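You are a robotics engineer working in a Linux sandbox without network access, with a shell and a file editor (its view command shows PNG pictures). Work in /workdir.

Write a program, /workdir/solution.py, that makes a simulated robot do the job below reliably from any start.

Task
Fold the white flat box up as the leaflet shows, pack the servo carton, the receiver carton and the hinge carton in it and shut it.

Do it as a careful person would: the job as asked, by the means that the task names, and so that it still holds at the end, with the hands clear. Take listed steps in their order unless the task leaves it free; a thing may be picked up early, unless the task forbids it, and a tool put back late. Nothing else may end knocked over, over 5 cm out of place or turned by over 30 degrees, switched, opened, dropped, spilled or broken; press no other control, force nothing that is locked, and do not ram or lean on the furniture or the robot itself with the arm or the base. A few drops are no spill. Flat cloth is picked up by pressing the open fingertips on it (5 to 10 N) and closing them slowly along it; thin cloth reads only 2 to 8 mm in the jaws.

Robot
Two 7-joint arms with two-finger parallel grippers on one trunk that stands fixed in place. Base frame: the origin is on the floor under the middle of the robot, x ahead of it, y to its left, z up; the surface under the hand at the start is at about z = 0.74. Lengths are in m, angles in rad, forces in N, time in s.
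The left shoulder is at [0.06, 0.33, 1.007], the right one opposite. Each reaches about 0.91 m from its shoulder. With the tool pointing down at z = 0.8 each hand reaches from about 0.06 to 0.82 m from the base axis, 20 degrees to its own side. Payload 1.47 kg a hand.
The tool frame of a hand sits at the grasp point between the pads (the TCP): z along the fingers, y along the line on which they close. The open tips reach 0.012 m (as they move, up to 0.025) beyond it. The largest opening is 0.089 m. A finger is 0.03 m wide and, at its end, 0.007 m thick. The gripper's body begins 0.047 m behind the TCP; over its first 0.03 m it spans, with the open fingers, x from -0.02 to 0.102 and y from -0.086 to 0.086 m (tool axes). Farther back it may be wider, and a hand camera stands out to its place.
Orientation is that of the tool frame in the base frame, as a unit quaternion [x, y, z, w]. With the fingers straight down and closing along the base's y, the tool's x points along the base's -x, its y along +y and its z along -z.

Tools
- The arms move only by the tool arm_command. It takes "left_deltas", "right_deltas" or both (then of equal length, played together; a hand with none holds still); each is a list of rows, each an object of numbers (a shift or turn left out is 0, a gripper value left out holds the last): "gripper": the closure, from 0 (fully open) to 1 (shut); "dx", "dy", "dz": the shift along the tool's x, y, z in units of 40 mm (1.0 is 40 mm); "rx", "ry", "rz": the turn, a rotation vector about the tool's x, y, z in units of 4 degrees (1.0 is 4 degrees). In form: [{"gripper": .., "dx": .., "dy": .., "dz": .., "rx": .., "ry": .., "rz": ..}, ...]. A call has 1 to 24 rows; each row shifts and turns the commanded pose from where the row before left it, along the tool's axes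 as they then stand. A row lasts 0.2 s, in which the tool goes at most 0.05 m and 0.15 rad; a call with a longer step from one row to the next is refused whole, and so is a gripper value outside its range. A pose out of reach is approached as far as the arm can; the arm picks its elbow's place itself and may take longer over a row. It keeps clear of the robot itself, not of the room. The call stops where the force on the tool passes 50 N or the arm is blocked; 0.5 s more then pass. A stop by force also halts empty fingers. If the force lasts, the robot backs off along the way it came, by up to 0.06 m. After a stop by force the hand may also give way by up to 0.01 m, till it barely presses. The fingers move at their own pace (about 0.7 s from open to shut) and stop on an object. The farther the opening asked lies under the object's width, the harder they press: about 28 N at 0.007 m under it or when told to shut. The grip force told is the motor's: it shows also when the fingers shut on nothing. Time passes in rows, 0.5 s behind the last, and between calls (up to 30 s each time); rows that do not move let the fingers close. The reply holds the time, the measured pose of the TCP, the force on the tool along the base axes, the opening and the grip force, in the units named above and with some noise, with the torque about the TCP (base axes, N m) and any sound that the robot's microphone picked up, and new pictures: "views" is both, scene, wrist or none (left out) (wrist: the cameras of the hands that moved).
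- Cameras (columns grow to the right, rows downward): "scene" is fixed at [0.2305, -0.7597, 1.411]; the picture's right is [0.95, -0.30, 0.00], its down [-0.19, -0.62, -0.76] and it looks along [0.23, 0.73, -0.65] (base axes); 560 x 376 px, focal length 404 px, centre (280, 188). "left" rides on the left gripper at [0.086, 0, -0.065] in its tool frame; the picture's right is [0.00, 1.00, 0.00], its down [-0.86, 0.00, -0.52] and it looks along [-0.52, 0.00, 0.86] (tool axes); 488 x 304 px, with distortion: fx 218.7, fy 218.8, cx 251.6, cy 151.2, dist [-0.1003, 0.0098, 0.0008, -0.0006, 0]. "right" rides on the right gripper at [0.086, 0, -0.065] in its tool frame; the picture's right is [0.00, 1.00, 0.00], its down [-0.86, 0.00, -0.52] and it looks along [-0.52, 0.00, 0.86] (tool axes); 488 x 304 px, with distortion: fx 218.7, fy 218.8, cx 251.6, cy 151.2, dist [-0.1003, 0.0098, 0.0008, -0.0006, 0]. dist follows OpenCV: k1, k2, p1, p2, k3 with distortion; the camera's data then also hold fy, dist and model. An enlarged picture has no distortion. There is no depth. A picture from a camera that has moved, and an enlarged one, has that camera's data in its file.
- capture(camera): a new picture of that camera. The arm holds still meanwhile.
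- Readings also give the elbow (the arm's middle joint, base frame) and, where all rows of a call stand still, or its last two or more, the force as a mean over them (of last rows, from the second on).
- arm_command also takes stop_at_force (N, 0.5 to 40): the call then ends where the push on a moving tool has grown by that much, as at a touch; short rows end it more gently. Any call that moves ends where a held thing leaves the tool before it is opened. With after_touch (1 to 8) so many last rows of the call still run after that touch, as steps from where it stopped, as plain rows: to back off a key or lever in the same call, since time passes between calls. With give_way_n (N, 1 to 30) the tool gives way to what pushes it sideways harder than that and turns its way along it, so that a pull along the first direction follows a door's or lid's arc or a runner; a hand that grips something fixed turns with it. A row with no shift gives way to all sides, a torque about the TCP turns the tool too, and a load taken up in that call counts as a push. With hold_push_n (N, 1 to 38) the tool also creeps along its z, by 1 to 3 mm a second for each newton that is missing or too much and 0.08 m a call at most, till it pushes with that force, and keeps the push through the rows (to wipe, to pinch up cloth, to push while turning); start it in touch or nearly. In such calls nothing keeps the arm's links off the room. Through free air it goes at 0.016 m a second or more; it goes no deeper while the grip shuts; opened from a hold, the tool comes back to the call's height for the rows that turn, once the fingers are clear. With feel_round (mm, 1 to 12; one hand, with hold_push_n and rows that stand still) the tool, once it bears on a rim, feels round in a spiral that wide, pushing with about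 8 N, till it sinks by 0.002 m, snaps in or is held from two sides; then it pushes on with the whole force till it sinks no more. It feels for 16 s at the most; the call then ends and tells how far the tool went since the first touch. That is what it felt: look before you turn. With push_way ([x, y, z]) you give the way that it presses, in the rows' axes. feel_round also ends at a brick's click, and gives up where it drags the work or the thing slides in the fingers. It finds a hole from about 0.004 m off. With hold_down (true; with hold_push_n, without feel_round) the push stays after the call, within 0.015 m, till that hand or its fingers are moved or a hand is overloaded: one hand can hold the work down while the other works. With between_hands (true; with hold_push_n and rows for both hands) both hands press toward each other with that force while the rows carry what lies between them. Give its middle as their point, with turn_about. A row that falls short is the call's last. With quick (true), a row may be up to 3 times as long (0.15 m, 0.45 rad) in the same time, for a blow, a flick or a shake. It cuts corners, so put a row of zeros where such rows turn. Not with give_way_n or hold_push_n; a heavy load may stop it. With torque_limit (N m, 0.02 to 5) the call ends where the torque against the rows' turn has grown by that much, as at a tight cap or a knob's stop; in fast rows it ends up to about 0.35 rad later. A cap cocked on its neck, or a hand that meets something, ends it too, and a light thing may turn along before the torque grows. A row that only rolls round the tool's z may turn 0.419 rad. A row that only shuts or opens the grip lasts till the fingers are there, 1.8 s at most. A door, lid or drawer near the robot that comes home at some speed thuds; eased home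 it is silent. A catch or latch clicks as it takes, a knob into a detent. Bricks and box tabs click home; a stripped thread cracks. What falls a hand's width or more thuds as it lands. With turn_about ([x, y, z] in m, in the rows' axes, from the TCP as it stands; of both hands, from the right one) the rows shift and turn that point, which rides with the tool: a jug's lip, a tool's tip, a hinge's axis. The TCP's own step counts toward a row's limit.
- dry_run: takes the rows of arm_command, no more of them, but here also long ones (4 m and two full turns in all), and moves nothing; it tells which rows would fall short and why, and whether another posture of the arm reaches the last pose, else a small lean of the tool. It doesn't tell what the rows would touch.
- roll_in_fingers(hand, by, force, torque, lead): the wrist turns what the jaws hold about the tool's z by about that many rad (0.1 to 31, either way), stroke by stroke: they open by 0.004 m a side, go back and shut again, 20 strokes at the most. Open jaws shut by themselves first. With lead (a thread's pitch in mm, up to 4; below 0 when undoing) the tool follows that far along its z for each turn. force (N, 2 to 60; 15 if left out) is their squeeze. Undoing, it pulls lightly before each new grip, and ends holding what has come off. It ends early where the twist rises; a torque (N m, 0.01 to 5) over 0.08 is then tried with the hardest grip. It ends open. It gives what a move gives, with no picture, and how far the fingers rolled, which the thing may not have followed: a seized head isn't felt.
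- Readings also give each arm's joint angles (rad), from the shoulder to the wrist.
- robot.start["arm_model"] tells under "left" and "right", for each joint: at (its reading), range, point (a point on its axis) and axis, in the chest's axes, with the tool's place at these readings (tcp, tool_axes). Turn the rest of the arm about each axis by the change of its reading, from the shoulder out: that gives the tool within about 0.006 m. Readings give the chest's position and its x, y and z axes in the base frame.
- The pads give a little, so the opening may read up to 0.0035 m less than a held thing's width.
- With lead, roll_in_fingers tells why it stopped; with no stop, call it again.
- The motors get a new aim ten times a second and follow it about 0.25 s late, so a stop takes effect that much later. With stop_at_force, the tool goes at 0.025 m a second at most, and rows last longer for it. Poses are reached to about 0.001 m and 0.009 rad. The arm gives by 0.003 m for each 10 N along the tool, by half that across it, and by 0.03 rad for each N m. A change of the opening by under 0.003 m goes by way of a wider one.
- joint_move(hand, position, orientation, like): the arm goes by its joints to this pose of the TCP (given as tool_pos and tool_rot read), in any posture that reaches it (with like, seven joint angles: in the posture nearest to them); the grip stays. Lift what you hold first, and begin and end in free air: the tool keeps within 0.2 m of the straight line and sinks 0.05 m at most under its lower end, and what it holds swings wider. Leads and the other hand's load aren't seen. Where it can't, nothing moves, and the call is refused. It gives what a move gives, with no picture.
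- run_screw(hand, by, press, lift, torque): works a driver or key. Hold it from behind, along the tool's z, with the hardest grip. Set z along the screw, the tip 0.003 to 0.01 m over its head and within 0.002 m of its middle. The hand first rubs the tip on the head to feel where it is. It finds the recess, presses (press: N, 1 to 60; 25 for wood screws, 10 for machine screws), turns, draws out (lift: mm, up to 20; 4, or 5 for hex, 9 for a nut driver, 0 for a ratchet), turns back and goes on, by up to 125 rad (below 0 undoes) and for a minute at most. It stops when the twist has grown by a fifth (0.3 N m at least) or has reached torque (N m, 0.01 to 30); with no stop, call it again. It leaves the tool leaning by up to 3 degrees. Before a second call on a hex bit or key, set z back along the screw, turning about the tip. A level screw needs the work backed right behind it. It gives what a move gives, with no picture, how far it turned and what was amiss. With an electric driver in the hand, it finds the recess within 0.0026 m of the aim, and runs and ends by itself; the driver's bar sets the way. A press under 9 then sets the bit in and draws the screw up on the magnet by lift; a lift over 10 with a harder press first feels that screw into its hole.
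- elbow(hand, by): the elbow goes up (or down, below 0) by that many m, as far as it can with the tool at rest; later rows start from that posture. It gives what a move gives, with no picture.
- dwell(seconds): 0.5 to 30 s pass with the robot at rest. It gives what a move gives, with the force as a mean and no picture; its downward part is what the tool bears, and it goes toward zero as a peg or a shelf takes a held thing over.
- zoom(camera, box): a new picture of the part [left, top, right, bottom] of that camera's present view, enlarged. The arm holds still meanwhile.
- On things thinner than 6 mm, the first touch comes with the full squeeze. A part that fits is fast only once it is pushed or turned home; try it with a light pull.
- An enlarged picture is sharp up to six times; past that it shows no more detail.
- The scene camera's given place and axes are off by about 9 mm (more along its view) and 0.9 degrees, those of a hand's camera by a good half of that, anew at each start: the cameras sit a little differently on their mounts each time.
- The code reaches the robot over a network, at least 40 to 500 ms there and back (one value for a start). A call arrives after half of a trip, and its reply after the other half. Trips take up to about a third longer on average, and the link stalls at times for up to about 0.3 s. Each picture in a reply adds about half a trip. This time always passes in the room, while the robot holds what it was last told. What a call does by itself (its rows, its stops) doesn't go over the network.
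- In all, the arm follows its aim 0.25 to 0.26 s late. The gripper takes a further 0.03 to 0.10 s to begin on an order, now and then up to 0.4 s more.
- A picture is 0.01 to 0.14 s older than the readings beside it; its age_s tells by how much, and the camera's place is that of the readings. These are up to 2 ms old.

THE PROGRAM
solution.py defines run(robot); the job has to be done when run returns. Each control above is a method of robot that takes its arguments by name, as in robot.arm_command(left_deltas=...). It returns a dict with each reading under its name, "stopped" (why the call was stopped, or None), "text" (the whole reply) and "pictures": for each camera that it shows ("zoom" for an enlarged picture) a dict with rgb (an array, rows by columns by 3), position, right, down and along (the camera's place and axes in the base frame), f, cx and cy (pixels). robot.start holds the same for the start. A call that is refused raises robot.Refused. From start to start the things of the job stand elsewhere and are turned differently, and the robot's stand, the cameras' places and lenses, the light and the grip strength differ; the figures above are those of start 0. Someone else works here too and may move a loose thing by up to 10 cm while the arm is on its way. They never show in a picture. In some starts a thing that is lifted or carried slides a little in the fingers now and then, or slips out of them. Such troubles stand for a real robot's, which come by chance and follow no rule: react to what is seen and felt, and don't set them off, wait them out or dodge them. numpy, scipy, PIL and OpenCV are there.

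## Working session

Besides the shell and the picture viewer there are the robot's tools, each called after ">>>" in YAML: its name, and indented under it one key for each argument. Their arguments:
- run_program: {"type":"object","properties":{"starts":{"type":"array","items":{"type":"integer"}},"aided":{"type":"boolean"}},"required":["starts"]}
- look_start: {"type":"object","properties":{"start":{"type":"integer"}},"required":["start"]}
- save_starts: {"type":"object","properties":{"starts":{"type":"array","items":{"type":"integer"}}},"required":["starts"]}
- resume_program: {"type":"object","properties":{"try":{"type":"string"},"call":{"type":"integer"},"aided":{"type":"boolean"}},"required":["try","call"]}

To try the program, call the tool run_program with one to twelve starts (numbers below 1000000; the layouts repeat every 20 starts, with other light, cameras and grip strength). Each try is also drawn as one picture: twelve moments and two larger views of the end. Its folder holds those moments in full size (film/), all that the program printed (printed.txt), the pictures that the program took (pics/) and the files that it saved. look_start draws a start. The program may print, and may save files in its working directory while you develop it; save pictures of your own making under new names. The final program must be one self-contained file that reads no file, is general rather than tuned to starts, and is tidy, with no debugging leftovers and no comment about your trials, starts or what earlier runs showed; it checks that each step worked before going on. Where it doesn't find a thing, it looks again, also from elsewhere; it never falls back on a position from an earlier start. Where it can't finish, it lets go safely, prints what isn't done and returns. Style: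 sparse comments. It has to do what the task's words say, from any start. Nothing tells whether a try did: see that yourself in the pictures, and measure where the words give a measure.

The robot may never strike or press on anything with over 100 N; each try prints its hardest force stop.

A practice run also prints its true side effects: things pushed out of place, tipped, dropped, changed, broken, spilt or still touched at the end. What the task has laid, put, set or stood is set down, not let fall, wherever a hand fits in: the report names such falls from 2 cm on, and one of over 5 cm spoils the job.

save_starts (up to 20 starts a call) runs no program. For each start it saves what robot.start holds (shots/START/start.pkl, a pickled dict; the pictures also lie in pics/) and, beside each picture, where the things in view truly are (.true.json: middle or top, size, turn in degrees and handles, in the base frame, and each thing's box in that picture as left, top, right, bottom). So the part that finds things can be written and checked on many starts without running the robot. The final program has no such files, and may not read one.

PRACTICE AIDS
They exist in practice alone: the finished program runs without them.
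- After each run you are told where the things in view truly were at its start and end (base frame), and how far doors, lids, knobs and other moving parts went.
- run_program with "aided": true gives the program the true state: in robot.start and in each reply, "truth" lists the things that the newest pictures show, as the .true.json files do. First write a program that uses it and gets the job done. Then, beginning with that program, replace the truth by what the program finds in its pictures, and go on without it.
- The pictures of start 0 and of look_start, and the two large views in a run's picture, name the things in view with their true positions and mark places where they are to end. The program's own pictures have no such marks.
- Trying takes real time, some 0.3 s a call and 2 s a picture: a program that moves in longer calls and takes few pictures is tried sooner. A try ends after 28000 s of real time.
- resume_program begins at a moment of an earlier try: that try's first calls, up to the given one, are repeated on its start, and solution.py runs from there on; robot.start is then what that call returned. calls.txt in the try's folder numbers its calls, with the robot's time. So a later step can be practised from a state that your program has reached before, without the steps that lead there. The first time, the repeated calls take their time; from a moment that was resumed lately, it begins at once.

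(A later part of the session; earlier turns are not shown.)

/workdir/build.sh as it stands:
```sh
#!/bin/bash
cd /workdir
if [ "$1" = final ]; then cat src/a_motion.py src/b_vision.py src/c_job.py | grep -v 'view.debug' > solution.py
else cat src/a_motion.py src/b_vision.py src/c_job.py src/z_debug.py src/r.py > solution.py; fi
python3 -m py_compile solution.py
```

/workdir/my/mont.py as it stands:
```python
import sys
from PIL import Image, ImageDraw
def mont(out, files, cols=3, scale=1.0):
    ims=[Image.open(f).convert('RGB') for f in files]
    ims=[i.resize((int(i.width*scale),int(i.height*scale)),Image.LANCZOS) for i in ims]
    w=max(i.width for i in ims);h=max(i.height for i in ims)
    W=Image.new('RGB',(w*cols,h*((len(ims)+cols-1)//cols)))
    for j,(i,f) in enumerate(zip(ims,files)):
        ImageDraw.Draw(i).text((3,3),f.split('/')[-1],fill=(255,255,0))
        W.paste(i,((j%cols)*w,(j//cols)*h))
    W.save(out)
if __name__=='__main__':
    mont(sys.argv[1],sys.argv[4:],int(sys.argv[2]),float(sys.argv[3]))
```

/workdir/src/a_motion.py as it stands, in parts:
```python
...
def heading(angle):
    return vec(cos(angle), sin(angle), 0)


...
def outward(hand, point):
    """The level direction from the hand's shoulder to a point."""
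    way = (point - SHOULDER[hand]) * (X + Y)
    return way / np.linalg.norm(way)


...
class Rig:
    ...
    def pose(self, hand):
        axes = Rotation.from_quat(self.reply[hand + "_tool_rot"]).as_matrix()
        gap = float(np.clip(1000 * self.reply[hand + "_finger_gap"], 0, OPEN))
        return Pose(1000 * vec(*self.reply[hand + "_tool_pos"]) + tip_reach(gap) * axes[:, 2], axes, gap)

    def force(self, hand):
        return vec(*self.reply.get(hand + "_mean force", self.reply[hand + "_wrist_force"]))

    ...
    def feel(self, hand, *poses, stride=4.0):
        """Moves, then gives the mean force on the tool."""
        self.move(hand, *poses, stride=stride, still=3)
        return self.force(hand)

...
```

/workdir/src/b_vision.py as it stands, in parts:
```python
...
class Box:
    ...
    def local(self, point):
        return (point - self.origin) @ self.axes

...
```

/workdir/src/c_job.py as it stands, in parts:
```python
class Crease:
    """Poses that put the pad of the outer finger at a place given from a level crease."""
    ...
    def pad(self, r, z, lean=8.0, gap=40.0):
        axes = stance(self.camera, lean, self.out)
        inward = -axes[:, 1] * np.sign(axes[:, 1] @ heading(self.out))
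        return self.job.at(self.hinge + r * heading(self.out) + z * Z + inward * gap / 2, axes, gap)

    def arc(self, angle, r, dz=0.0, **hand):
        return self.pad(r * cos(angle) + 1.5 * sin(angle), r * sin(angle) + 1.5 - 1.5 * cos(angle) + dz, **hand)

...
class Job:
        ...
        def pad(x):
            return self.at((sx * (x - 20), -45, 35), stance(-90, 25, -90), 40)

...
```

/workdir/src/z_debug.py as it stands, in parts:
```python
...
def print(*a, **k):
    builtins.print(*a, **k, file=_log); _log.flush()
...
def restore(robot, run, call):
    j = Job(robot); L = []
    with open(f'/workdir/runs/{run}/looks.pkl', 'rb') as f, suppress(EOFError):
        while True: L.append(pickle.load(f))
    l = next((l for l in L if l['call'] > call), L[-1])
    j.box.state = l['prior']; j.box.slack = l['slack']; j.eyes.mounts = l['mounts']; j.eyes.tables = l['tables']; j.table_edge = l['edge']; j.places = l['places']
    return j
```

>>> run_program:
  starts: [0,16,17,18,19,9]
  aided: true

```text
start 0: the program ran to its end; ended at 837 s after 399 calls; force stops 0; side effects: none; picture: runs/051_start0/film.png
truly, at the start (base frame, m): white flat box middle [0.497, -0.105, 0.741], turned 152.0 degrees; servo carton middle [0.453, 0.152, 0.75], turned 19.0 degrees; white flat box inside top [0.497, -0.106, 0.743], turned 152.0 degrees; receiver carton middle [0.371, 0.115, 0.749], turned 157.0 degrees; hinge carton middle [0.682, 0.14, 0.749], turned -145.0 degrees; white flat box back wall middle [0.447, -0.2, 0.741], turned to -0.0 degrees (shut 90.0, open 0.0); white flat box right back ear middle [0.338, -0.142, 0.741], turned to 0.0 degrees (shut 90.0, open 0.0); white flat box right side middle [0.389, -0.047, 0.741], turned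 to 0.0 degrees (shut 90.0, open 0.0); white flat box lid middle [0.398, -0.291, 0.741], turned to 0.0 degrees (shut 90.0, open 0.0); white flat box left back ear middle [0.556, -0.257, 0.741], turned to 0.0 degrees (shut 90.0, open 0.0); white flat box right lid wing middle [0.297, -0.241, 0.741], turned to 0.0 degrees (shut 90.0, open 0.0); aileron servo middle [0.427, 0.255, 0.756], turned -82.0 degrees; white flat box left side middle [0.606, -0.162, 0.741], turned to 0.0 degrees (shut 90.0, open 0.0); white flat box front wall middle [0.548, -0.009, 0.741], turned to -0.0 degrees (shut 90.0, open 0.0); white flat box left lid wing middle [0.496, -0.347, 0.741], turned to 0.0 degrees (shut 90.0, open 0.0); white flat box right front ear middle [0.439, 0.048, 0.741], turned to -0.0 degrees (shut 90.0, open 0.0)
truly, at the end (base frame, m): white flat box middle [0.489, -0.057, 0.741], turned -179.0 degrees; servo carton middle [0.492, -0.034, 0.753], turned 1.0 degrees; receiver carton middle [0.442, -0.084, 0.752], turned -179.0 degrees; hinge carton middle [0.535, -0.082, 0.752], turned -179.0 degrees; aileron servo middle [0.427, 0.255, 0.756], turned -82.0 degrees; wing rib middle [0.588, 0.204, 0.761], turned -90.0 degrees; wing rib middle [0.583, 0.232, 0.761], turned -90.0 degrees; wing rib middle [0.591, 0.26, 0.761], turned -90.0 degrees; white flat box wall top middle [0.488, 0.022, 0.795], turned to 78.6 degrees (shut 90.0, open 0.0); wing rib middle [0.585, 0.288, 0.761], turned -90.0 degrees; white flat box back wall middle [0.49, -0.14, 0.768], turned to 87.7 degrees (shut 90.0, open 0.0); wing rib middle [0.59, 0.316, 0.761], turned -90.0 degrees; white flat box front wall middle [0.487, 0.025, 0.768], turned to 89.6 degrees (shut 90.0, open 0.0);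 white flat box inner wall middle [0.488, 0.018, 0.77], turned to 100.5 degrees (shut 90.0, open 0.0); white flat box lid flap middle [0.488, 0.013, 0.772], turned to 87.2 degrees (shut 90.0, open 0.0); white flat box left back ear middle [0.558, -0.134, 0.768], turned to 89.5 degrees (shut 90.0, open 0.0)
truly, parts that move: white flat box back wall turns from 90 (shut) to 0 (open) degrees: -0 at the start, -1.3 to 90.5 on the way, 87.7 at the end; white flat box right back ear turns from 90 (shut) to 0 (open) degrees: 0 at the start, -66.6 to 151.6 on the way, 89.7 at the end; white flat box right side turns from 90 (shut) to 0 (open) degrees: 0 at the start, 0 to 157.4 on the way, 89.3 at the end; white flat box lid turns from 90 (shut) to 0 (open) degrees: 0 at the start, -0.4 to 92.6 on the way, 92.6 at the end; white flat box left back ear turns from 90 (shut) to 0 (open) degrees: 0 at the start, -72.5 to 153.1 on the way, 89.5 at the end; white flat box right lid wing turns from 90 (shut) to 0 (open) degrees: 0 at the start, 0 to 166.4 on the way, 96.8 at the end; white flat box left side turns from 90 (shut) to 0 (open) degrees: 0 at the start, 0 to 159.2 on the way, 89.3 at the end; white flat box front wall turns from 90 (shut) to 0 (open) degrees: -0 at the start, -0.1 to 90.5 on the way, 89.6 at the end
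{'bw': '88', 'fw': '90', 'lbe': '90', 'llw': '96', 'ls': '89', 'l': '93', 'rbe': '90', 'rfe': '90', 'rlw': '97', 'rs': '89', 'box': '489,-57,1', 'tilt': '0', 'lf': '87', 'iw': '100', 'lfe': '90', 'wt': '79'} calls 399 The box is folded, packed and shut.

start 16: the program ran to its end; ended at 930 s after 436 calls; force stops 1, the hardest at 50 N; side effects: none; picture: runs/051_start16/film.png
truly, at the start (base frame, m): white flat box middle [0.477, -0.026, 0.741], turned 175.0 degrees; servo carton middle [0.322, 0.179, 0.75], turned 142.0 degrees; white flat box inside top [0.477, -0.028, 0.743], turned 175.0 degrees; receiver carton middle [0.459, 0.244, 0.749], turned 15.0 degrees; hinge carton middle [0.577, 0.226, 0.749], turned 74.0 degrees; white flat box right back ear middle [0.345, -0.122, 0.741], turned to 0.0 degrees (shut 90.0, open 0.0); white flat box right side middle [0.354, -0.015, 0.741], turned to 0.0 degrees (shut 90.0, open 0.0); white flat box back wall middle [0.467, -0.134, 0.741], turned to -0.0 degrees (shut 90.0, open 0.0); aileron servo middle [0.377, 0.355, 0.756], turned -82.0 degrees; white flat box right lid wing middle [0.345, -0.229, 0.741], turned to 0.0 degrees (shut 90.0, open 0.0); white flat box lid middle [0.458, -0.236, 0.741], turned to 0.0 degrees (shut 90.0, open 0.0); wing rib middle [0.538, 0.304, 0.761], turned -90.0 degrees; wing rib middle [0.533, 0.332, 0.761], turned -90.0 degrees; wing rib middle [0.541, 0.36, 0.761], turned -90.0 degrees; white flat box right front ear middle [0.364, 0.092, 0.741], turned to -0.0 degrees (shut 90.0, open 0.0); servo mount middle [0.341, 0.465, 0.755], turned -90.0 degrees
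truly, at the end (base frame, m): white flat box middle [0.437, 0.005, 0.741], turned -179.0 degrees; servo carton middle [0.44, 0.029, 0.753], turned -179.0 degrees; white flat box inside top [0.437, 0.003, 0.743], turned -179.0 degrees; receiver carton middle [0.393, -0.021, 0.752], turned 0.0 degrees; hinge carton middle [0.484, -0.02, 0.752], turned 1.0 degrees; wing rib middle [0.538, 0.304, 0.761], turned -90.0 degrees; wing rib middle [0.533, 0.332, 0.761], turned -90.0 degrees; aileron servo middle [0.377, 0.355, 0.756], turned -82.0 degrees; white flat box wall top middle [0.436, 0.083, 0.795], turned to 84.7 degrees (shut 90.0, open 0.0); wing rib middle [0.541, 0.36, 0.761], turned -90.0 degrees; white flat box back wall middle [0.438, -0.078, 0.768], turned to 87.6 degrees (shut 90.0, open 0.0); white flat box front wall middle [0.436, 0.087, 0.768], turned to 89.5 degrees (shut 90.0, open 0.0); white flat box inner wall middle [0.436, 0.08, 0.769], turned to 94.5 degrees (shut 90.0, open 0.0); wing rib middle [0.535, 0.388, 0.761], turned -90.0 degrees; white flat box lid flap middle [0.436, 0.075, 0.773], turned to 87.5 degrees (shut 90.0, open 0.0); white flat box right back ear middle [0.37, -0.074, 0.768], turned to 89.5 degrees (shut 90.0, open 0.0)
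truly, parts that move: white flat box right back ear turns from 90 (shut) to 0 (open) degrees: 0 at the start, -61.8 to 155 on the way, 89.5 at the end; white flat box right side turns from 90 (shut) to 0 (open) degrees: 0 at the start, 0 to 155.9 on the way, 89.3 at the end; white flat box back wall turns from 90 (shut) to 0 (open) degrees: -0 at the start, -0.9 to 90.5 on the way, 87.6 at the end; white flat box right lid wing turns from 90 (shut) to 0 (open) degrees: 0 at the start, 0 to 164 on the way, 95.5 at the end; white flat box lid turns from 90 (shut) to 0 (open) degrees: 0 at the start, -0.4 to 92.3 on the way, 92.3 at the end; white flat box right front ear turns from 90 (shut) to 0 (open) degrees: -0 at the start, -61.9 to 150.6 on the way, 89.6 at the end; white flat box inner wall turns from 90 (shut) to 0 (open) degrees: -0 at the start, -0 to 129.2 on the way, 94.5 at the end; white flat box wall top turns from 90 (shut) to 0 (open) degrees: -0 at the start, -0 to 88.4 on the way, 84.7 at the end
TROUBLE 50 an arm was stopped: stopped in row 8 (left hand): the force on the tool passed its limit at 50 N (the readings are from after the stop); the commanded
{'bw': '88', 'fw': '90', 'iw': '94', 'lbe': '90', 'l': '92', 'rbe': '90', 'rfe': '90', 'rlw': '96', 'rs': '89', 'wt': '85', 'box': '437,5,1', 'tilt': '0', 'lf': '88', 'lfe': '90', 'ls': '89', 'llw': '96'} calls 436 The box is folded, packed and shut.

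start 17: the program ran to its end; ended at 795 s after 400 calls; force stops 0; side effects: none; picture: runs/051_start17/film.png
truly, at the start (base frame, m): white flat box middle [0.454, -0.155, 0.741], turned 156.0 degrees; servo carton middle [0.335, 0.074, 0.75], turned -119.0 degrees; white flat box inside top [0.454, -0.157, 0.743], turned 156.0 degrees; receiver carton middle [0.412, 0.108, 0.749], turned -179.0 degrees; hinge carton middle [0.659, 0.075, 0.749], turned -158.0 degrees; aileron servo middle [0.377, 0.205, 0.756], turned -82.0 degrees; wing rib middle [0.533, 0.182, 0.761], turned -90.0 degrees; wing rib middle [0.538, 0.154, 0.761], turned -90.0 degrees; wing rib middle [0.541, 0.21, 0.761], turned -90.0 degrees; wing rib middle [0.535, 0.238, 0.761], turned -90.0 degrees; wing rib middle [0.54, 0.266, 0.761], turned -90.0 degrees; wing rib middle [0.532, 0.294, 0.761], turned -90.0 degrees; root brace middle [0.397, 0.315, 0.752], turned -90.0 degrees; rib holder middle [0.532, 0.28, 0.747], turned -90.0 degrees; servo mount middle [0.341, 0.315, 0.755], turned -90.0 degrees; wing rib middle [0.536, 0.322, 0.761], turned -90.0 degrees
truly, at the end (base frame, m): white flat box middle [0.441, -0.103, 0.741], turned -180.0 degrees; servo carton middle [0.445, -0.08, 0.753], turned -179.0 degrees; receiver carton middle [0.397, -0.129, 0.752], turned -180.0 degrees; hinge carton middle [0.488, -0.129, 0.752], turned -179.0 degrees; wing rib middle [0.538, 0.154, 0.761], turned -90.0 degrees; aileron servo middle [0.377, 0.205, 0.756], turned -82.0 degrees; wing rib middle [0.533, 0.182, 0.761], turned -90.0 degrees; wing rib middle [0.541, 0.21, 0.761], turned -90.0 degrees; white flat box wall top middle [0.441, -0.025, 0.795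], turned to 86.5 degrees (shut 90.0, open 0.0); wing rib middle [0.535, 0.238, 0.761], turned -90.0 degrees; wing rib middle [0.54, 0.266, 0.761], turned -90.0 degrees; white flat box back wall middle [0.442, -0.186, 0.768], turned to 87.6 degrees (shut 90.0, open 0.0); white flat box front wall middle [0.441, -0.021, 0.768], turned to 89.5 degrees (shut 90.0, open 0.0); white flat box inner wall middle [0.441, -0.028, 0.769], turned to 92.7 degrees (shut 90.0, open 0.0); white flat box lid flap middle [0.441, -0.033, 0.772], turned to 87.3 degrees (shut 90.0, open 0.0); wing rib middle [0.532, 0.294, 0.761], turned -90.0 degrees
truly, parts that move: white flat box back wall turns from 90 (shut) to 0 (open) degrees: -0 at the start, -1.2 to 90.5 on the way, 87.6 at the end; white flat box right back ear turns from 90 (shut) to 0 (open) degrees: 0 at the start, -64.7 to 150.9 on the way, 89.5 at the end; white flat box right side turns from 90 (shut) to 0 (open) degrees: 0 at the start, 0 to 156.7 on the way, 89.3 at the end; white flat box right front ear turns from 90 (shut) to 0 (open) degrees: -0 at the start, -64.7 to 151.4 on the way, 89.6 at the end; white flat box right lid wing turns from 90 (shut) to 0 (open) degrees: 0 at the start, 0 to 164.6 on the way, 95.5 at the end; white flat box lid turns from 90 (shut) to 0 (open) degrees: 0 at the start, -0.5 to 92.5 on the way, 92.5 at the end; white flat box inner wall turns from 90 (shut) to 0 (open) degrees: -0 at the start, -0 to 127.9 on the way, 92.7 at the end; white flat box wall top turns from 90 (shut) to 0 (open) degrees: -0 at the start, -0 to 90.2 on the way, 86.5 at the end
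{'bw': '88', 'rbe': '90', 'rfe': '90', 'rs': '89', 'box': '441,-103,0', 'tilt': '0', 'l': '92', 'rlw': '96', 'fw': '90', 'iw': '93', 'lfe': '90', 'wt': '86', 'lbe': '90', 'ls': '89', 'llw': '95', 'lf': '87'} calls 400 The box is folded, packed and shut.

start 18: the program ran to its end; ended at 828 s after 407 calls; force stops 0; side effects: none; picture: runs/051_start18/film.png
truly, at the start (base frame, m): white flat box middle [0.412, -0.152, 0.741], turned 159.0 degrees; servo carton middle [0.433, 0.131, 0.75], turned -162.0 degrees; white flat box inside top [0.411, -0.154, 0.743], turned 159.0 degrees; receiver carton middle [0.523, 0.142, 0.749], turned 95.0 degrees; hinge carton middle [0.608, 0.035, 0.749], turned -119.0 degrees; wing rib middle [0.538, 0.204, 0.761], turned -90.0 degrees; wing rib middle [0.533, 0.232, 0.761], turned -90.0 degrees; aileron servo middle [0.377, 0.255, 0.756], turned -82.0 degrees; wing rib middle [0.541, 0.26, 0.761], turned -90.0 degrees; wing rib middle [0.535, 0.288, 0.761], turned -90.0 degrees; white flat box inner wall middle [0.472, 0.004, 0.741], turned to -0.0 degrees (shut 90.0, open 0.0); wing rib middle [0.54, 0.316, 0.761], turned -90.0 degrees; white flat box wall top middle [0.462, -0.023, 0.741], turned to -0.0 degrees (shut 90.0, open 0.0); white flat box back wall middle [0.373, -0.253, 0.741], turned to -0.0 degrees (shut 90.0, open 0.0); white flat box right front ear middle [0.336, -0.007, 0.741], turned to -0.0 degrees (shut 90.0, open 0.0); wing rib middle [0.532, 0.344, 0.761], turned -90.0 degrees
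truly, at the end (base frame, m): white flat box middle [0.438, -0.093, 0.741], turned -180.0 degrees; servo carton middle [0.439, -0.07, 0.753], turned -180.0 degrees; white flat box inside top [0.438, -0.095, 0.743], turned -180.0 degrees; receiver carton middle [0.393, -0.121, 0.752], turned -180.0 degrees; hinge carton middle [0.485, -0.12, 0.752], turned -180.0 degrees; wing rib middle [0.538, 0.204, 0.761], turned -90.0 degrees; wing rib middle [0.533, 0.232, 0.761], turned -90.0 degrees; aileron servo middle [0.377, 0.255, 0.756], turned -82.0 degrees; white flat box wall top middle [0.438, -0.015, 0.795], turned to 85.7 degrees (shut 90.0, open 0.0); wing rib middle [0.541, 0.26, 0.761], turned -90.0 degrees; white flat box back wall middle [0.438, -0.176, 0.768], turned to 87.6 degrees (shut 90.0, open 0.0); white flat box front wall middle [0.438, -0.012, 0.768], turned to 89.5 degrees (shut 90.0, open 0.0); wing rib middle [0.535, 0.288, 0.761], turned -90.0 degrees; white flat box inner wall middle [0.438, -0.019, 0.769], turned to 93.5 degrees (shut 90.0, open 0.0); white flat box lid flap middle [0.438, -0.023, 0.772], turned to 87.3 degrees (shut 90.0, open 0.0); white flat box left back ear middle [0.506, -0.171, 0.768], turned to 89.5 degrees (shut 90.0, open 0.0)
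truly, parts that move: white flat box inner wall turns from 90 (shut) to 0 (open) degrees: -0 at the start, -0 to 131.5 on the way, 93.5 at the end; white flat box wall top turns from 90 (shut) to 0 (open) degrees: -0 at the start, -0 to 89.5 on the way, 85.7 at the end; white flat box back wall turns from 90 (shut) to 0 (open) degrees: -0 at the start, -1.3 to 90.5 on the way, 87.6 at the end; white flat box right front ear turns from 90 (shut) to 0 (open) degrees: -0 at the start, -67.3 to 151.2 on the way, 89.6 at the end; white flat box left back ear turns from 90 (shut) to 0 (open) degrees: 0 at the start, -69.2 to 150.9 on the way, 89.5 at the end; white flat box left side turns from 90 (shut) to 0 (open) degrees: 0 at the start, 0 to 158.2 on the way, 89.3 at the end; white flat box lid turns from 90 (shut) to 0 (open) degrees: -0 at the start, -0.5 to 92.4 on the way, 92.4 at the end; white flat box right back ear turns from 90 (shut) to 0 (open) degrees: 0 at the start, -67.2 to 151.6 on the way, 89.5 at the end
{'bw': '88', 'fw': '90', 'lbe': '90', 'llw': '96', 'ls': '89', 'l': '92', 'rbe': '90', 'rfe': '90', 'rs': '89', 'box': '438,-93,0', 'tilt': '0', 'rlw': '96', 'iw': '94', 'lfe': '90', 'wt': '86', 'lf': '87'} calls 407 The box is folded, packed and shut.

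start 19: the program ran to its end; ended at 829 s after 409 calls; force stops 0; side effects: none; picture: runs/051_start19/film.png
truly, at the start (base frame, m): white flat box middle [0.415, -0.094, 0.741], turned 158.0 degrees; servo carton middle [0.328, 0.149, 0.75], turned -151.0 degrees; white flat box inside top [0.414, -0.095, 0.743], turned 158.0 degrees; receiver carton middle [0.536, 0.18, 0.749], turned 117.0 degrees; hinge carton middle [0.428, 0.206, 0.749], turned -119.0 degrees; wing rib middle [0.538, 0.254, 0.761], turned -90.0 degrees; wing rib middle [0.533, 0.282, 0.761], turned -90.0 degrees; wing rib middle [0.541, 0.31, 0.761], turned -90.0 degrees; wing rib middle [0.535, 0.338, 0.761], turned -90.0 degrees; aileron servo middle [0.377, 0.305, 0.756], turned -82.0 degrees; wing rib middle [0.54, 0.366, 0.761], turned -90.0 degrees; white flat box inner wall middle [0.477, 0.062, 0.741], turned to -0.0 degrees (shut 90.0, open 0.0); wing rib middle [0.532, 0.394, 0.761], turned -90.0 degrees; rib holder middle [0.532, 0.38, 0.747], turned -90.0 degrees; white flat box wall top middle [0.466, 0.035, 0.741], turned to -0.0 degrees (shut 90.0, open 0.0); white flat box left side middle [0.529, -0.139, 0.741], turned to 0.0 degrees (shut 90.0, open 0.0)
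truly, at the end (base frame, m): white flat box middle [0.437, -0.015, 0.741], turned -180.0 degrees; servo carton middle [0.437, 0.009, 0.753], turned 180.0 degrees; white flat box inside top [0.437, -0.016, 0.743], turned -180.0 degrees; receiver carton middle [0.393, -0.041, 0.752], turned 180.0 degrees; hinge carton middle [0.391, -0.042, 0.77], turned 180.0 degrees; wing rib middle [0.538, 0.254, 0.761], turned -90.0 degrees; aileron servo middle [0.377, 0.305, 0.756], turned -82.0 degrees; wing rib middle [0.533, 0.282, 0.761], turned -90.0 degrees; wing rib middle [0.541, 0.31, 0.761], turned -90.0 degrees; white flat box wall top middle [0.436, 0.064, 0.795], turned to 86.1 degrees (shut 90.0, open 0.0); wing rib middle [0.535, 0.338, 0.761], turned -90.0 degrees; white flat box back wall middle [0.437, -0.097, 0.768], turned to 87.6 degrees (shut 90.0, open 0.0); white flat box front wall middle [0.436, 0.067, 0.768], turned to 89.5 degrees (shut 90.0, open 0.0); wing rib middle [0.54, 0.366, 0.761], turned -90.0 degrees; white flat box inner wall middle [0.436, 0.06, 0.769], turned to 93.1 degrees (shut 90.0, open 0.0); white flat box lid flap middle [0.436, 0.056, 0.772], turned to 87.4 degrees (shut 90.0, open 0.0)
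truly, parts that move: white flat box inner wall turns from 90 (shut) to 0 (open) degrees: -0 at the start, -0 to 126.7 on the way, 93.1 at the end; white flat box wall top turns from 90 (shut) to 0 (open) degrees: -0 at the start, -0 to 89.9 on the way, 86.1 at the end; white flat box left side turns from 90 (shut) to 0 (open) degrees: 0 at the start, 0 to 159.1 on the way, 89.3 at the end; white flat box back wall turns from 90 (shut) to 0 (open) degrees: -0 at the start, -1.2 to 90.5 on the way, 87.6 at the end; white flat box left back ear turns from 90 (shut) to 0 (open) degrees: 0 at the start, -72.1 to 149.7 on the way, 89.5 at the end; white flat box front wall turns from 90 (shut) to 0 (open) degrees: -0 at the start, -0.1 to 90.6 on the way, 89.5 at the end; white flat box right front ear turns from 90 (shut) to 0 (open) degrees: -0 at the start, -56.7 to 151.6 on the way, 89.6 at the end; white flat box left front ear turns from 90 (shut) to 0 (open) degrees: -0 at the start, -72.2 to 150.4 on the way, 89.6 at the end
TROUBLE 335 an arm was stopped: stopped in row 3 (left hand): the held thing left the tool; the commanded pose is now the measured one
{'bw': '88', 'fw': '90', 'lbe': '90', 'lfe': '90', 'ls': '89', 'l': '92', 'rbe': '90', 'rfe': '90', 'rs': '89', 'wt': '86', 'box': '437,-15,0', 'tilt': '0', 'iw': '93', 'llw': '96', 'lf': '87', 'rlw': '95'} calls 409 The box is folded, packed and shut.

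start 9: the program ran to its end; ended at 801 s after 408 calls; force stops 0; side effects: none; picture: runs/051_start9/film.png
truly, at the start (base frame, m): white flat box middle [0.432, -0.158, 0.741], turned -150.0 degrees; servo carton middle [0.335, 0.08, 0.75], turned -158.0 degrees; white flat box inside top [0.433, -0.159, 0.743], turned -150.0 degrees; receiver carton middle [0.399, 0.168, 0.749], turned -7.0 degrees; hinge carton middle [0.51, 0.077, 0.749], turned -159.0 degrees; aileron servo middle [0.377, 0.255, 0.756], turned -82.0 degrees; wing rib middle [0.538, 0.204, 0.761], turned -90.0 degrees; white flat box lid middle [0.537, -0.341, 0.741], turned to 0.0 degrees (shut 90.0, open 0.0); wing rib middle [0.533, 0.232, 0.761], turned -90.0 degrees; wing rib middle [0.541, 0.26, 0.761], turned -90.0 degrees; white flat box back wall middle [0.486, -0.252, 0.741], turned to -0.0 degrees (shut 90.0, open 0.0); white flat box left lid wing middle [0.636, -0.288, 0.741], turned to 0.0 degrees (shut 90.0, open 0.0); white flat box lid flap middle [0.586, -0.426, 0.741], turned to 0.0 degrees (shut 90.0, open 0.0); wing rib middle [0.535, 0.288, 0.761], turned -90.0 degrees; white flat box right lid wing middle [0.441, -0.4, 0.741], turned to 0.0 degrees (shut 90.0, open 0.0); wing rib middle [0.54, 0.316, 0.761], turned -90.0 degrees
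truly, at the end (base frame, m): white flat box middle [0.436, -0.091, 0.741], turned -179.0 degrees; servo carton middle [0.438, -0.067, 0.753], turned -179.0 degrees; receiver carton middle [0.392, -0.117, 0.752], turned 1.0 degrees; hinge carton middle [0.483, -0.115, 0.752], turned -179.0 degrees; wing rib middle [0.538, 0.204, 0.761], turned -90.0 degrees; aileron servo middle [0.377, 0.255, 0.756], turned -82.0 degrees; wing rib middle [0.533, 0.232, 0.761], turned -90.0 degrees; white flat box wall top middle [0.435, -0.013, 0.795], turned to 85.0 degrees (shut 90.0, open 0.0); wing rib middle [0.541, 0.26, 0.761], turned -90.0 degrees; white flat box back wall middle [0.437, -0.174, 0.768], turned to 87.7 degrees (shut 90.0, open 0.0); white flat box front wall middle [0.435, -0.009, 0.768], turned to 89.5 degrees (shut 90.0, open 0.0); white flat box inner wall middle [0.435, -0.017, 0.769], turned to 94.2 degrees (shut 90.0, open 0.0); wing rib middle [0.535, 0.288, 0.761], turned -90.0 degrees; white flat box lid flap middle [0.435, -0.021, 0.772], turned to 87.2 degrees (shut 90.0, open 0.0); white flat box left back ear middle [0.505, -0.169, 0.768], turned to 89.5 degrees (shut 90.0, open 0.0); white flat box right back ear middle [0.37, -0.171, 0.768], turned to 89.5 degrees (shut 90.0, open 0.0)
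truly, parts that move: white flat box lid turns from 90 (shut) to 0 (open) degrees: 0 at the start, -0.4 to 92.6 on the way, 92.6 at the end; white flat box back wall turns from 90 (shut) to 0 (open) degrees: -0 at the start, -1.2 to 90.5 on the way, 87.7 at the end; white flat box left lid wing turns from 90 (shut) to 0 (open) degrees: 0 at the start, 0 to 165.2 on the way, 95.8 at the end; white flat box lid flap turns from 90 (shut) to 0 (open) degrees: 0 at the start, 0 to 120.1 on the way, 87.2 at the end; white flat box right lid wing turns from 90 (shut) to 0 (open) degrees: 0 at the start, 0 to 165.3 on the way, 96 at the end; white flat box left back ear turns from 90 (shut) to 0 (open) degrees: 0 at the start, -69.7 to 152.3 on the way, 89.5 at the end; white flat box right back ear turns from 90 (shut) to 0 (open) degrees: 0 at the start, -67.9 to 151.7 on the way, 89.5 at the end; white flat box inner wall turns from 90 (shut) to 0 (open) degrees: -0 at the start, -0 to 129.8 on the way, 94.2 at the end
{'bw': '88', 'iw': '94', 'lbe': '90', 'llw': '96', 'l': '93', 'lf': '87', 'rbe': '90', 'rlw': '96', 'box': '436,-91,1', 'tilt': '0', 'fw': '90', 'rfe': '90', 'rs': '89', 'lfe': '90', 'ls': '89', 'wt': '85'} calls 408 The box is folded, packed and shut.
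```

```bash
cd /workdir; f(){ grep -v "^ *File\|^ *[\^~]\|Traceback\|^    [a-zF]" $1; }; f runs/051_start16/log.txt | sed -n 28,85p | cut -c1-140; echo; f runs/051_start0/log.txt | grep -A28 "roll_front:2[5-9]" | cut -c1-130 | head -50; echo;  f runs/051_start19/log.txt | grep -B12 -A14 "NOTE 335" | cut -c1-150
```

```text
[23] square_up:12 jump l 
[25] square_up:12 jump r 
[26] look:1 look 9 
   FIT fold_sides/square_up q0.98 [476.8 -26.3  -5.4] err [-0.2 -0.3 -0.4] 
[27] look:1 look 10 
   FIT fold_sides/square_up q0.98 [476.2 -25.3  -5.5] err [-0.8  0.7 -0.5] 
[34] look:1 look 11 box=435,-74,0
   FIT fold_sides/square_up q0.99 [434.1 -74.5  -0. ] err [-0.9 -0.5 -0. ] 
[36] park:2 jump r 
[38] hover:2 jump l 
[39] look:1 look 12 
   FIT fold_sides/hold q0.81 [434.8 -75.2  -0. ] err [-0.2 -1.2 -0. ] 
[41] hold:6  l (1.0,47.1,8.3) g51 F(-0.6,0.7,8.3) 
[42] hold:6  l (-0.2,46.4,7.4) g52 F(-3.5,0.9,25.2) box=435,-75,0
[44] get_under:3 jump r 
[45] look:1 look 13 
   FIT fold_sides/fold_side/get_under q0.73 [434.  -74.1  -0.1] err [-1.   0.9 -0.1] 
[47] catch_edge:10  r (-135.9,31.5,3.7) g40 F(-1.6,-1.9,5.4) 
[48] catch_edge:18  r (-122.5,31.3,3.6) g42 F(-9.2,0.2,2.0) box=440,-74,1
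[49] catch_edge:18  r (-119.2,30.9,3.6) g42 F(-10.3,-0.0,0.5) box=443,-74,1
   NOTE 50 ['stopped in row 8 (left hand): the force on the tool passed its limit at 50 N (the readings are from after the stop); the comman
<run_path>.Failed: an arm was stopped: stopped in row 8 (left hand): the force on the tool passed its limit at 50 N (the readings are from a

Trying again: an arm was stopped: stopped in row 8 (left hand): the force on the tool passed its limit at 50 N (the readings are from after 
[59] overview:1 jump r 
[60] overview:2 look 14 
   FIT find_box q0.87 [442.2 -73.2   1.3] err [-0.8  0.8  0.3] 
[62] overview:1 jump l 
[63] overview:2 look 15 
   CARTON hinge (array([579.4, 226.3, 749. ]), 71, (52, 32, 18)) ([0.577, 0.226, 0.749], 74.0, 0)
   CARTON receiver (array([461.3, 244.6, 749. ]), 14, (58, 36, 18)) ([0.459, 0.244, 0.749], 15.0, 0)
   CARTON servo (array([323. , 178.9, 750. ]), 142, (56, 36, 20)) ([0.322, 0.179, 0.75], 142.0, 0)
[65] square_up:12 jump l 
[67] square_up:12 jump r 
[68] look:1 look 16 
   FIT fold_sides/square_up q0.99 [442.9 -74.1   1.3] err [-0.1 -0.1  0.3] 
[69] look:1 look 17 
   FIT fold_sides/square_up q0.82 [442.3 -72.2   1.2] err [-0.7  1.8  0.2] 
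[75] look:1 look 18 box=437,-75,0
   FIT fold_sides/square_up q0.99 [436.2 -75.5  -0.3] err [-0.8 -0.5 -0.3] 
[77] park:2 jump r 
[79] hover:2 jump l 
[80] look:1 look 19 
   FIT fold_sides/hold q0.81 [437.2 -75.6  -0.3] err [ 0.2 -0.6 -0.3] 
[82] hold:6  l (0.4,43.8,8.7) g50 F(-0.3,-0.9,8.7) 
[83] hold:6  l (0.1,43.7,8.4) g52 F(-2.8,-1.6,23.7) 
[84] hold:6  l (-0.4,43.7,8.1) g52 F(-2.4,-0.1,27.7) 
[86] get_under:3 jump r 
[87] look:1 look 20 
   FIT fold_sides/fold_side/get_under q0.75 [436.1 -74.9  -0.3] err [-0.9  0.1 -0.3] 
[89] catch_edge:10  r (-137.3,31.4,3.6) g41 F(-1.8,-2.7,6.0) 
[90] catch_edge:18  r (-123.8,32.0,3.3) g43 F(-12.9,-1.0,6.1) box=440,-75,0
[91] catch_edge:18  r (-121.7,31.6,3.7) g42 F(-11.3,1.1,0.5) box=443,-75,0
[92] catch_edge:28  r (-103.0,31.5,42.3) g42 F(-9.9,-1.2,4.9) rs=48 box=444,-75,0
[94] look:1 look 21 rs=20
   FIT fold_sides/fold_side/get_under q1.00 [442.9 -73.8   0.2] err [-1.1  1.2  0.2] rs~20(+0)
[97] raise_panel:17  r (-40.0,-35.2,28.4) g42 F(-7.9,-4.5,13.7) rbe=-24 rfe=-24 rs=146
[98] raise_panel:23  r (-37.6,-35.4,23.6) g41 F(-6.1,-5.0,14.9) rbe=-53 rfe=-53 rs=154

[163] roll_front:26  l (20.6,63.5,39.9) g41 F(0.4,-0.0,2.3) fw=90 iw=108 lfe=90 rfe=90 wt=12
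   NOTE 164 ['stopped in row 4 (left hand): the held thing left the tool; the commanded pose is now the measured one']
[166] roll_front:26  l (21.4,66.0,35.8) g36 F(0.4,1.2,3.1) fw=89 iw=117 box=494,-145,0
[167] roll_front:26  l (21.6,70.2,29.6) g26 F(0.6,1.9,5.2) fw=90 iw=131 wt=13
[168] roll_front:27  l (22.0,70.9,25.5) g25 F(-0.8,2.2,8.2) wt=19 box=495,-145,0
[169] roll_front:28  l (22.1,74.3,24.8) g19 F(0.8,0.7,7.7) iw=129 rs=88 wt=32
[170] latch_front:3  l (21.8,76.8,24.0) g13 F(-0.4,1.6,7.1) iw=126 ls=89 wt=45
[171] latch_front:4  l (20.3,75.8,22.1) g20 F(0.0,-2.3,2.6) iw=125 wt=39
[172] latch_front:5  l (-9.9,75.7,31.6) g20 F(1.1,-3.9,0.2) iw=126 wt=37 box=495,-144,0
[173] latch_front:6  l (-10.0,77.2,30.7) g14 F(-0.4,-2.4,2.9) rs=89 wt=46
[174] latch_front:7  l (-9.2,79.0,21.3) g10 F(-1.3,0.7,14.4) iw=121 wt=57
[175] latch_front:7  l (-9.4,79.2,20.4) g10 F(2.7,-1.9,21.2) iw=120 wt=59
[176] latch_front:7  l (-9.3,79.5,19.9) g9 F(-0.2,0.1,26.2) iw=118 wt=61
[179] press_top:5  r (67.9,76.0,58.0) g0 F(-2.5,-1.8,12.2) bw=-1 iw=110 wt=70 tilt=1
[180] press_top:5  r (67.9,75.8,57.4) g0 F(1.5,0.9,15.9) iw=106 wt=75
   NOTE 181 ['heard: click, click']
[181] press_top:5  r (67.7,75.6,56.6) g0 F(0.8,-1.0,26.3) iw=99 wt=82 box=494,-144,0
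[183] latch_front:13  l (-9.2,78.7,18.9) g10 F(-0.2,0.1,-0.1) iw=98 box=495,-145,0 tilt=0
[184] latch_front:14  l (-9.9,77.8,23.0) g39 F(0.4,0.3,0.2) bw=0 wt=81
[187] hover:2 jump l 
[188] look:1 look 29 
   FIT fold_front/inspect q0.96 [ 495.4 -145.3    0.2] err [ 0.4 -0.3  0.2] fw~88(-2) ls~89(+0) rs~89(+0)
[188] _att2:5 STAGE DONE 
[190] park:2 jump r 
[191] overview:1 jump l 
[192] overview:2 look 30 
   CARTON servo (array([455.1, 152.4, 750. ]), 20, (56, 36, 20)) ([0.453, 0.152, 0.75], 19.0, 0)
   CARTON receiver (array([372.3, 114.6, 749. ]), 156, (58, 36, 18)) ([0.371, 0.115, 0.749], 157.0, 0)
   CARTON hinge (array([686.4, 139.6, 749. ]), 31, (52, 32, 18)) ([0.682, 0.14, 0.749], -145.0, 0)
[194] hover:2 jump l 
[195] look:1 look 31 
   FIT shift q0.94 [ 496.2 -145.1    0.2] err [ 1.2 -0.1  0.2] lbe~88(-0) rbe~87(+0)
[199] shift:9  l (1.3,78.7,29.7) g9 F(-0.1,0.1,0.3) iw=100 box=486,-60,0
[200] shift:10  l (1.3,78.6,29.9) g30 F(-0.1,-0.2,0.1) wt=79

[319] _att2:5 STAGE DONE 
[320] overview:1 jump l 
[321] overview:2 look 52 
   CARTON receiver (array([539.1, 180.2, 749. ]), 119, (58, 36, 18)) ([0.536, 0.18, 0.749], 117.0, 0)
   CARTON receiver (array([539.1, 180.2, 749. ]), 119, (58, 36, 18)) ([0.536, 0.18, 0.749], 117.0, 0)
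[323] approach:6 jump l 
[325] approach:9 look 53 
   CARTON receiver (array([535.1, 181.8, 749. ]), 117, (58, 36, 18)) ([0.536, 0.18, 0.749], 117.0, 0)
[327] approach:9 look 54 
   CARTON receiver (array([535.4, 181.6, 749. ]), 116, (58, 36, 18)) ([0.536, 0.18, 0.749], 117.0, 0)
[333] look:1 look 55 
   FIT pack q0.88 [436.1 -13.4   0.1] err [ 0.1 -0.4  0.1] bw~38(-1) rlw~93(-2) lbe~86(+0) rbe~88(-1)
   NOTE 335 ['stopped in row 3 (left hand): the held thing left the tool; the commanded pose is now the measured one']
<run_path>.Failed: an arm was stopped: stopped in row 3 (left hand): the held thing left the tool; the commanded pose is now the measured one

Trying again: an arm was stopped: stopped in row 3 (left hand): the held thing left the tool; the commanded pose is now the measured one.
   NOTE 337 ['stopped in row 1 (left hand): the held thing left the tool; the commanded pose is now the measured one']
[346] overview:1 jump r 
[347] overview:2 look 56 
   FIT find_box q0.81 [436.8 -12.7   0.2] err [0.8 0.3 0.2] bw~39(-0) lf~45(-1) rlw~95(-0) lbe~84(-2) rbe~86(-3)
[349] overview:1 jump l 
[350] overview:2 look 57 
   CARTON receiver (array([394.3, -40.9, 752. ]), -1, (58, 36, 18)) ([0.392, -0.039, 0.752], 180.0, 0)
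   CARTON receiver (array([394.3, -40.9, 752. ]), -1, (58, 36, 18)) ([0.392, -0.039, 0.752], 180.0, 0)
[350] _att2:5 STAGE DONE 
[351] overview:1 jump l 
[352] overview:2 look 58 
```

```bash
cd /workdir && cat > src/r.py <<'E'
def run(robot):
    j = restore(robot, '051_start16', 49); rig = j.rig
    c = Crease(j, (-96.5, 32), 180, -90)
    out = j.box.axes @ heading(180)
    low = -.5 + 1.3 - 3.2 * out @ outward('right', c.pad(59.5, -.5).tip) + .3
    depth = 17
    rig.aim['right'] = c.pad(53.5 - depth, low)
    print(low, rig.pose('right').tip - rig.aim['right'].tip, rig.force('left'), j.box.local(rig.pose('left').tip))
    for a in (2, 5, 10, 15, 20, 25, 30, 35, 40):
        try: rig.feel('right', c.arc(a, 53.5 - depth, low))
        except Failed: break
        print('   ', a, rig.force('left'), j.box.local(rig.pose('left').tip), rig.reply['left_joint angles'])
E
./build.sh
```

```text
(no output)
```

>>> resume_program:
  try: "051_start16"
  call: 49
  aided: true

```text
start 16: the program ran to its end; ended at 114 s after 9 calls; force stops 0; side effects: parcel is still touched; parcel right side is still touched; picture: runs/052_start16/film.png
truly, at the start (base frame, m): white flat box middle [0.477, -0.026, 0.741], turned 175.0 degrees; servo carton middle [0.322, 0.179, 0.75], turned 142.0 degrees; white flat box inside top [0.477, -0.028, 0.743], turned 175.0 degrees; receiver carton middle [0.459, 0.244, 0.749], turned 15.0 degrees; hinge carton middle [0.577, 0.226, 0.749], turned 74.0 degrees; white flat box right back ear middle [0.345, -0.122, 0.741], turned to 0.0 degrees (shut 90.0, open 0.0); white flat box right side middle [0.354, -0.015, 0.741], turned to 0.0 degrees (shut 90.0, open 0.0); white flat box back wall middle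 [0.467, -0.134, 0.741], turned to -0.0 degrees (shut 90.0, open 0.0); aileron servo middle [0.377, 0.355, 0.756], turned -82.0 degrees; white flat box right lid wing middle [0.345, -0.229, 0.741], turned to 0.0 degrees (shut 90.0, open 0.0); white flat box lid middle [0.458, -0.236, 0.741], turned to 0.0 degrees (shut 90.0, open 0.0); wing rib middle [0.538, 0.304, 0.761], turned -90.0 degrees; wing rib middle [0.533, 0.332, 0.761], turned -90.0 degrees; wing rib middle [0.541, 0.36, 0.761], turned -90.0 degrees; white flat box right front ear middle [0.364, 0.092, 0.741], turned to -0.0 degrees (shut 90.0, open 0.0); servo mount middle [0.341, 0.465, 0.755], turned -90.0 degrees
truly, at the end (base frame, m): white flat box middle [0.445, -0.074, 0.741], turned -179.0 degrees; servo carton middle [0.322, 0.179, 0.75], turned 142.0 degrees; white flat box inside top [0.445, -0.076, 0.743], turned -179.0 degrees; receiver carton middle [0.459, 0.244, 0.749], turned 15.0 degrees; hinge carton middle [0.577, 0.226, 0.749], turned 74.0 degrees; white flat box right side middle [0.324, -0.076, 0.753], turned to 26.1 degrees (shut 90.0, open 0.0); white flat box front wall middle [0.443, 0.034, 0.742], turned to 0.1 degrees (shut 90.0, open 0.0); white flat box right front ear middle [0.323, 0.031, 0.753], turned to 0.0 degrees (shut 90.0, open 0.0); white flat box wall top middle [0.442, 0.064, 0.742], turned to 0.0 degrees (shut 90.0, open 0.0); white flat box inner wall middle [0.442, 0.093, 0.742], turned to 0.0 degrees (shut 90.0, open 0.0); white flat box left front ear middle [0.566, 0.036, 0.742], turned to 0.1 degrees (shut 90.0, open 0.0); white flat box left side middle [0.568, -0.072, 0.742], turned to 0.1 degrees (shut 90.0, open 0.0); white flat box right back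 ear middle [0.327, -0.184, 0.753], turned to 0.0 degrees (shut 90.0, open 0.0); white flat box back wall middle [0.447, -0.182, 0.741], turned to 0.0 degrees (shut 90.0, open 0.0); white flat box left back ear middle [0.57, -0.179, 0.742], turned to 0.3 degrees (shut 90.0, open 0.0); white flat box right lid wing middle [0.337, -0.291, 0.742], turned to 0.0 degrees (shut 90.0, open 0.0)
truly, parts that move: white flat box right back ear turns from 90 (shut) to 0 (open) degrees: 0 at the start, 0 to 0 on the way, 0 at the end; white flat box right side turns from 90 (shut) to 0 (open) degrees: 0 at the start, 0 to 26.1 on the way, 26.1 at the end; white flat box back wall turns from 90 (shut) to 0 (open) degrees: -0 at the start, -0 to -0 on the way, 0 at the end; white flat box right lid wing turns from 90 (shut) to 0 (open) degrees: 0 at the start, 0 to 0 on the way, 0 at the end; white flat box lid turns from 90 (shut) to 0 (open) degrees: 0 at the start, 0 to 0 on the way, -0 at the end; white flat box right front ear turns from 90 (shut) to 0 (open) degrees: -0 at the start, -0 to -0 on the way, 0 at the end; white flat box inner wall turns from 90 (shut) to 0 (open) degrees: -0 at the start, -0 to -0 on the way, 0 at the end; white flat box wall top turns from 90 (shut) to 0 (open) degrees: -0 at the start, -0 to -0 on the way, 0 at the end
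```

```bash
cd /workdir && cat runs/052_start16/log.txt | cut -c1-200
```

```text
3.135499522090309 [-6.2 -1.1 -2.1] [ 2.6 -0.7 19.5] [ 4.9 45.6  6.7]
[1] run:9  r (-118.8,31.0,4.5) g42 F(-10.2,-0.8,-0.4) rs=1 box=444,-74,1
    2 [ 3.2 -0.6 19.3] [ 5.4 45.7  6.7] [0.36, 0.414, 0.36, 2.269, 0.609, 0.258, 1.667]
[2] run:9  r (-118.7,31.2,6.8) g41 F(-9.1,-0.6,-0.1) rs=4
    5 [ 3.  -0.6 19.1] [ 5.4 45.7  6.7] [0.36, 0.414, 0.36, 2.269, 0.609, 0.258, 1.667]
[3] run:9  r (-118.4,31.0,9.3) g41 F(-9.0,-0.0,-0.9) rs=6
    10 [ 2.7 -0.6 19.2] [ 5.4 45.7  6.7] [0.36, 0.414, 0.36, 2.269, 0.609, 0.258, 1.667]
[4] run:9  r (-117.4,30.9,12.7) g42 F(-9.8,0.5,-0.8) rs=10
    15 [ 2.8 -0.6 19.6] [ 5.5 45.7  6.7] [0.36, 0.415, 0.36, 2.269, 0.609, 0.257, 1.667]
[5] run:9  r (-116.7,31.0,15.5) g42 F(-9.7,0.7,-1.1) rs=13
    20 [ 3.5 -1.  18.8] [ 5.5 45.9  7. ] [0.36, 0.415, 0.36, 2.269, 0.609, 0.257, 1.667]
[6] run:9  r (-116.0,30.7,17.9) g42 F(-9.7,0.9,-1.4) rs=16 box=445,-74,1
    25 [ 3.4 -0.8 18.7] [ 5.7 45.9  7.1] [0.36, 0.415, 0.36, 2.269, 0.609, 0.255, 1.667]
[7] run:9  r (-114.5,30.6,21.2) g42 F(-10.1,-0.9,-0.8) rs=19
    30 [ 3.4 -0.6 18.6] [ 5.7 45.9  7.1] [0.36, 0.415, 0.36, 2.269, 0.609, 0.255, 1.665]
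[8] run:9  r (-112.9,30.8,24.6) g42 F(-11.1,-0.8,0.3) rs=23
    35 [ 3.7 -0.7 18.9] [ 5.8 46.   7.1] [0.36, 0.415, 0.36, 2.269, 0.609, 0.255, 1.665]
[9] run:9  r (-111.7,30.8,27.0) g42 F(-10.5,-1.4,0.6) rs=26
    40 [ 3.3 -0.8 18.6] [ 5.8 46.   7.1] [0.36, 0.415, 0.36, 2.269, 0.609, 0.255, 1.665]
```

```bash
cd /workdir && for r in runs/050_* runs/051_* runs/045_*; do echo -n "${r#runs/} "; grep -E "wt=" $r/log.txt | sed -E 's/^\[[0-9]+\] ([a-z_0-9]+):([0-9]+).*wt=([-0-9]+).*/\1:\3/' | grep -v "roll_front" | awk -F: '{ if ($1!=p) printf " %s:", substr($1,1,7); printf " %s",$2; p=$1 }'; echo; done; grep -h "press_top" runs/050_start1[15]/log.txt runs/051_start17/log.txt | cut -c1-110
```

```text
050_start11  catch_e: 11 look: 0 raise_p: 12 hover: 1 latch_f: 47 40 39 49 57 59 press_t: 80 81 87 latch_f: 88 86 shift: 85 catch_e: 84
050_start13  catch_e: 15 look: 2 raise_p: 17 16 hover: 6 latch_f: 58 49 45 54 59 62 press_t: 80 87 89 latch_f: 88 shift: 87 86 hover: 85
050_start14  catch_e: 10 look: 0 raise_p: 12 hover: 1 latch_f: 44 41 39 51 57 58 60 press_t: 68 72 87 90 latch_f: 89 shift: 88 87 shut: 86
050_start15  catch_e: 12 look: 1 raise_p: 14 13 hover: 3 latch_f: 48 38 37 50 56 57 press_t: 80 81 86 88 latch_f: 86 shift: 85 raise_p: 84
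050_start2  catch_e: 16 look: 3 raise_p: 17 16 hover: 6 latch_f: 53 45 43 51 58 59 62 press_t: 83 87 90 latch_f: 89 shift: 88 87 catch_e: 86
050_start4  catch_e: 14 look: 2 raise_p: 15 hover: 4 latch_f: 48 43 42 50 58 59 press_t: 82 86 88 90 latch_f: 89 shift: 88 87 shut: 86
051_start0  catch_e: 17 look: 4 raise_p: 17 hover: 6 latch_f: 45 39 37 46 57 59 61 press_t: 70 75 82 latch_f: 81 shift: 79
051_start16  catch_e: 14 look: 2 raise_p: 16 15 hover: 5 latch_f: 54 46 42 55 60 press_t: 80 84 88 latch_f: 87 shift: 85
051_start17  catch_e: 12 look: 1 raise_p: 14 hover: 3 latch_f: 49 43 41 52 59 60 67 press_t: 81 88 90 latch_f: 89 shift: 88 87 shut: 86
051_start18  catch_e: 13 look: 1 raise_p: 15 hover: 4 latch_f: 52 45 42 51 58 60 press_t: 81 87 89 latch_f: 90 88 shift: 86
051_start19  catch_e: 13 look: 1 raise_p: 15 14 hover: 4 latch_f: 57 47 43 52 58 60 press_t: 81 87 90 latch_f: 88 shift: 87 raise_p: 86
051_start9  catch_e: 13 look: 2 raise_p: 15 14 hover: 4 latch_f: 52 44 41 51 58 60 press_t: 80 87 88 latch_f: 89 87 shift: 86 raise_p: 85
045_start10  catch_e: 14 look: 1 raise_p: 15 hover: 4 latch_f: 48 41 39 50 58 60 press_t: 80 84 88 latch_f: 87 shift: 86 85 shut: 84 hover: 83 82
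045_start5  catch_e: 11 look: 0 raise_p: 12 11 hover: 1 latch_f: 54 46 42 53 58 60 press_t: 80 87 89 latch_f: 88 shift: 87 86 shut: 85
045_start7  catch_e: 12 look: 1 raise_p: 14 hover: 4 latch_f: 54 48 43 52 58 59 62 press_t: 84 87 89 90 latch_f: 89 shift: 88 raise_p: 87
045_start8  catch_e: 14 look: 2 raise_p: 16 hover: 5 latch_f: 53 46 43 52 58 60 press_t: 80 87 89 latch_f: 88 shift: 86 hover: 85
[177] press_top:5  r (67.5,77.7,56.9) g0 F(-2.8,-0.9,12.1) bw=-2 iw=100 ls=89 rs=89 wt=80 box=405,-156,1 tilt=
[178] press_top:5  r (67.5,77.4,56.7) g0 F(-0.9,0.1,18.4) bw=-1 wt=81 box=405,-156,0
[179] press_top:5  r (67.5,77.1,56.1) g0 F(0.2,0.7,23.1) iw=94 wt=87
[180] press_top:5  r (67.6,77.2,56.1) g0 F(0.1,-0.3,25.7) iw=93
[177] press_top:5  r (68.7,77.1,56.8) g0 F(-3.0,-0.8,13.2) bw=-2 iw=100 ls=89 rs=89 wt=80 box=404,-169,-1 tilt
[178] press_top:5  r (68.7,76.9,56.5) g0 F(-1.1,-1.1,19.7) bw=-1 iw=99 wt=81
[179] press_top:5  r (68.7,76.4,55.9) g0 F(-0.1,-0.3,22.8) iw=95 wt=86
[180] press_top:5  r (68.7,76.4,55.7) g0 F(-0.6,-0.9,25.1) iw=93 wt=88
[179] press_top:5  r (67.6,75.7,57.6) g0 F(0.9,0.8,5.5) bw=-1 iw=100 ls=89 rs=89 wt=81
[180] press_top:5  r (67.4,76.0,55.9) g0 F(-2.1,-0.4,21.7) iw=92 wt=88 tilt=1
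[181] press_top:5  r (67.3,76.0,55.6) g0 F(-1.7,-0.3,26.5) iw=90 wt=90
```

```bash
cd /workdir && python3 my/mont.py my/m.png 3 1 runs/002_start0/pics/00[1-6]_zoom.png
```

```text
(no output)
```

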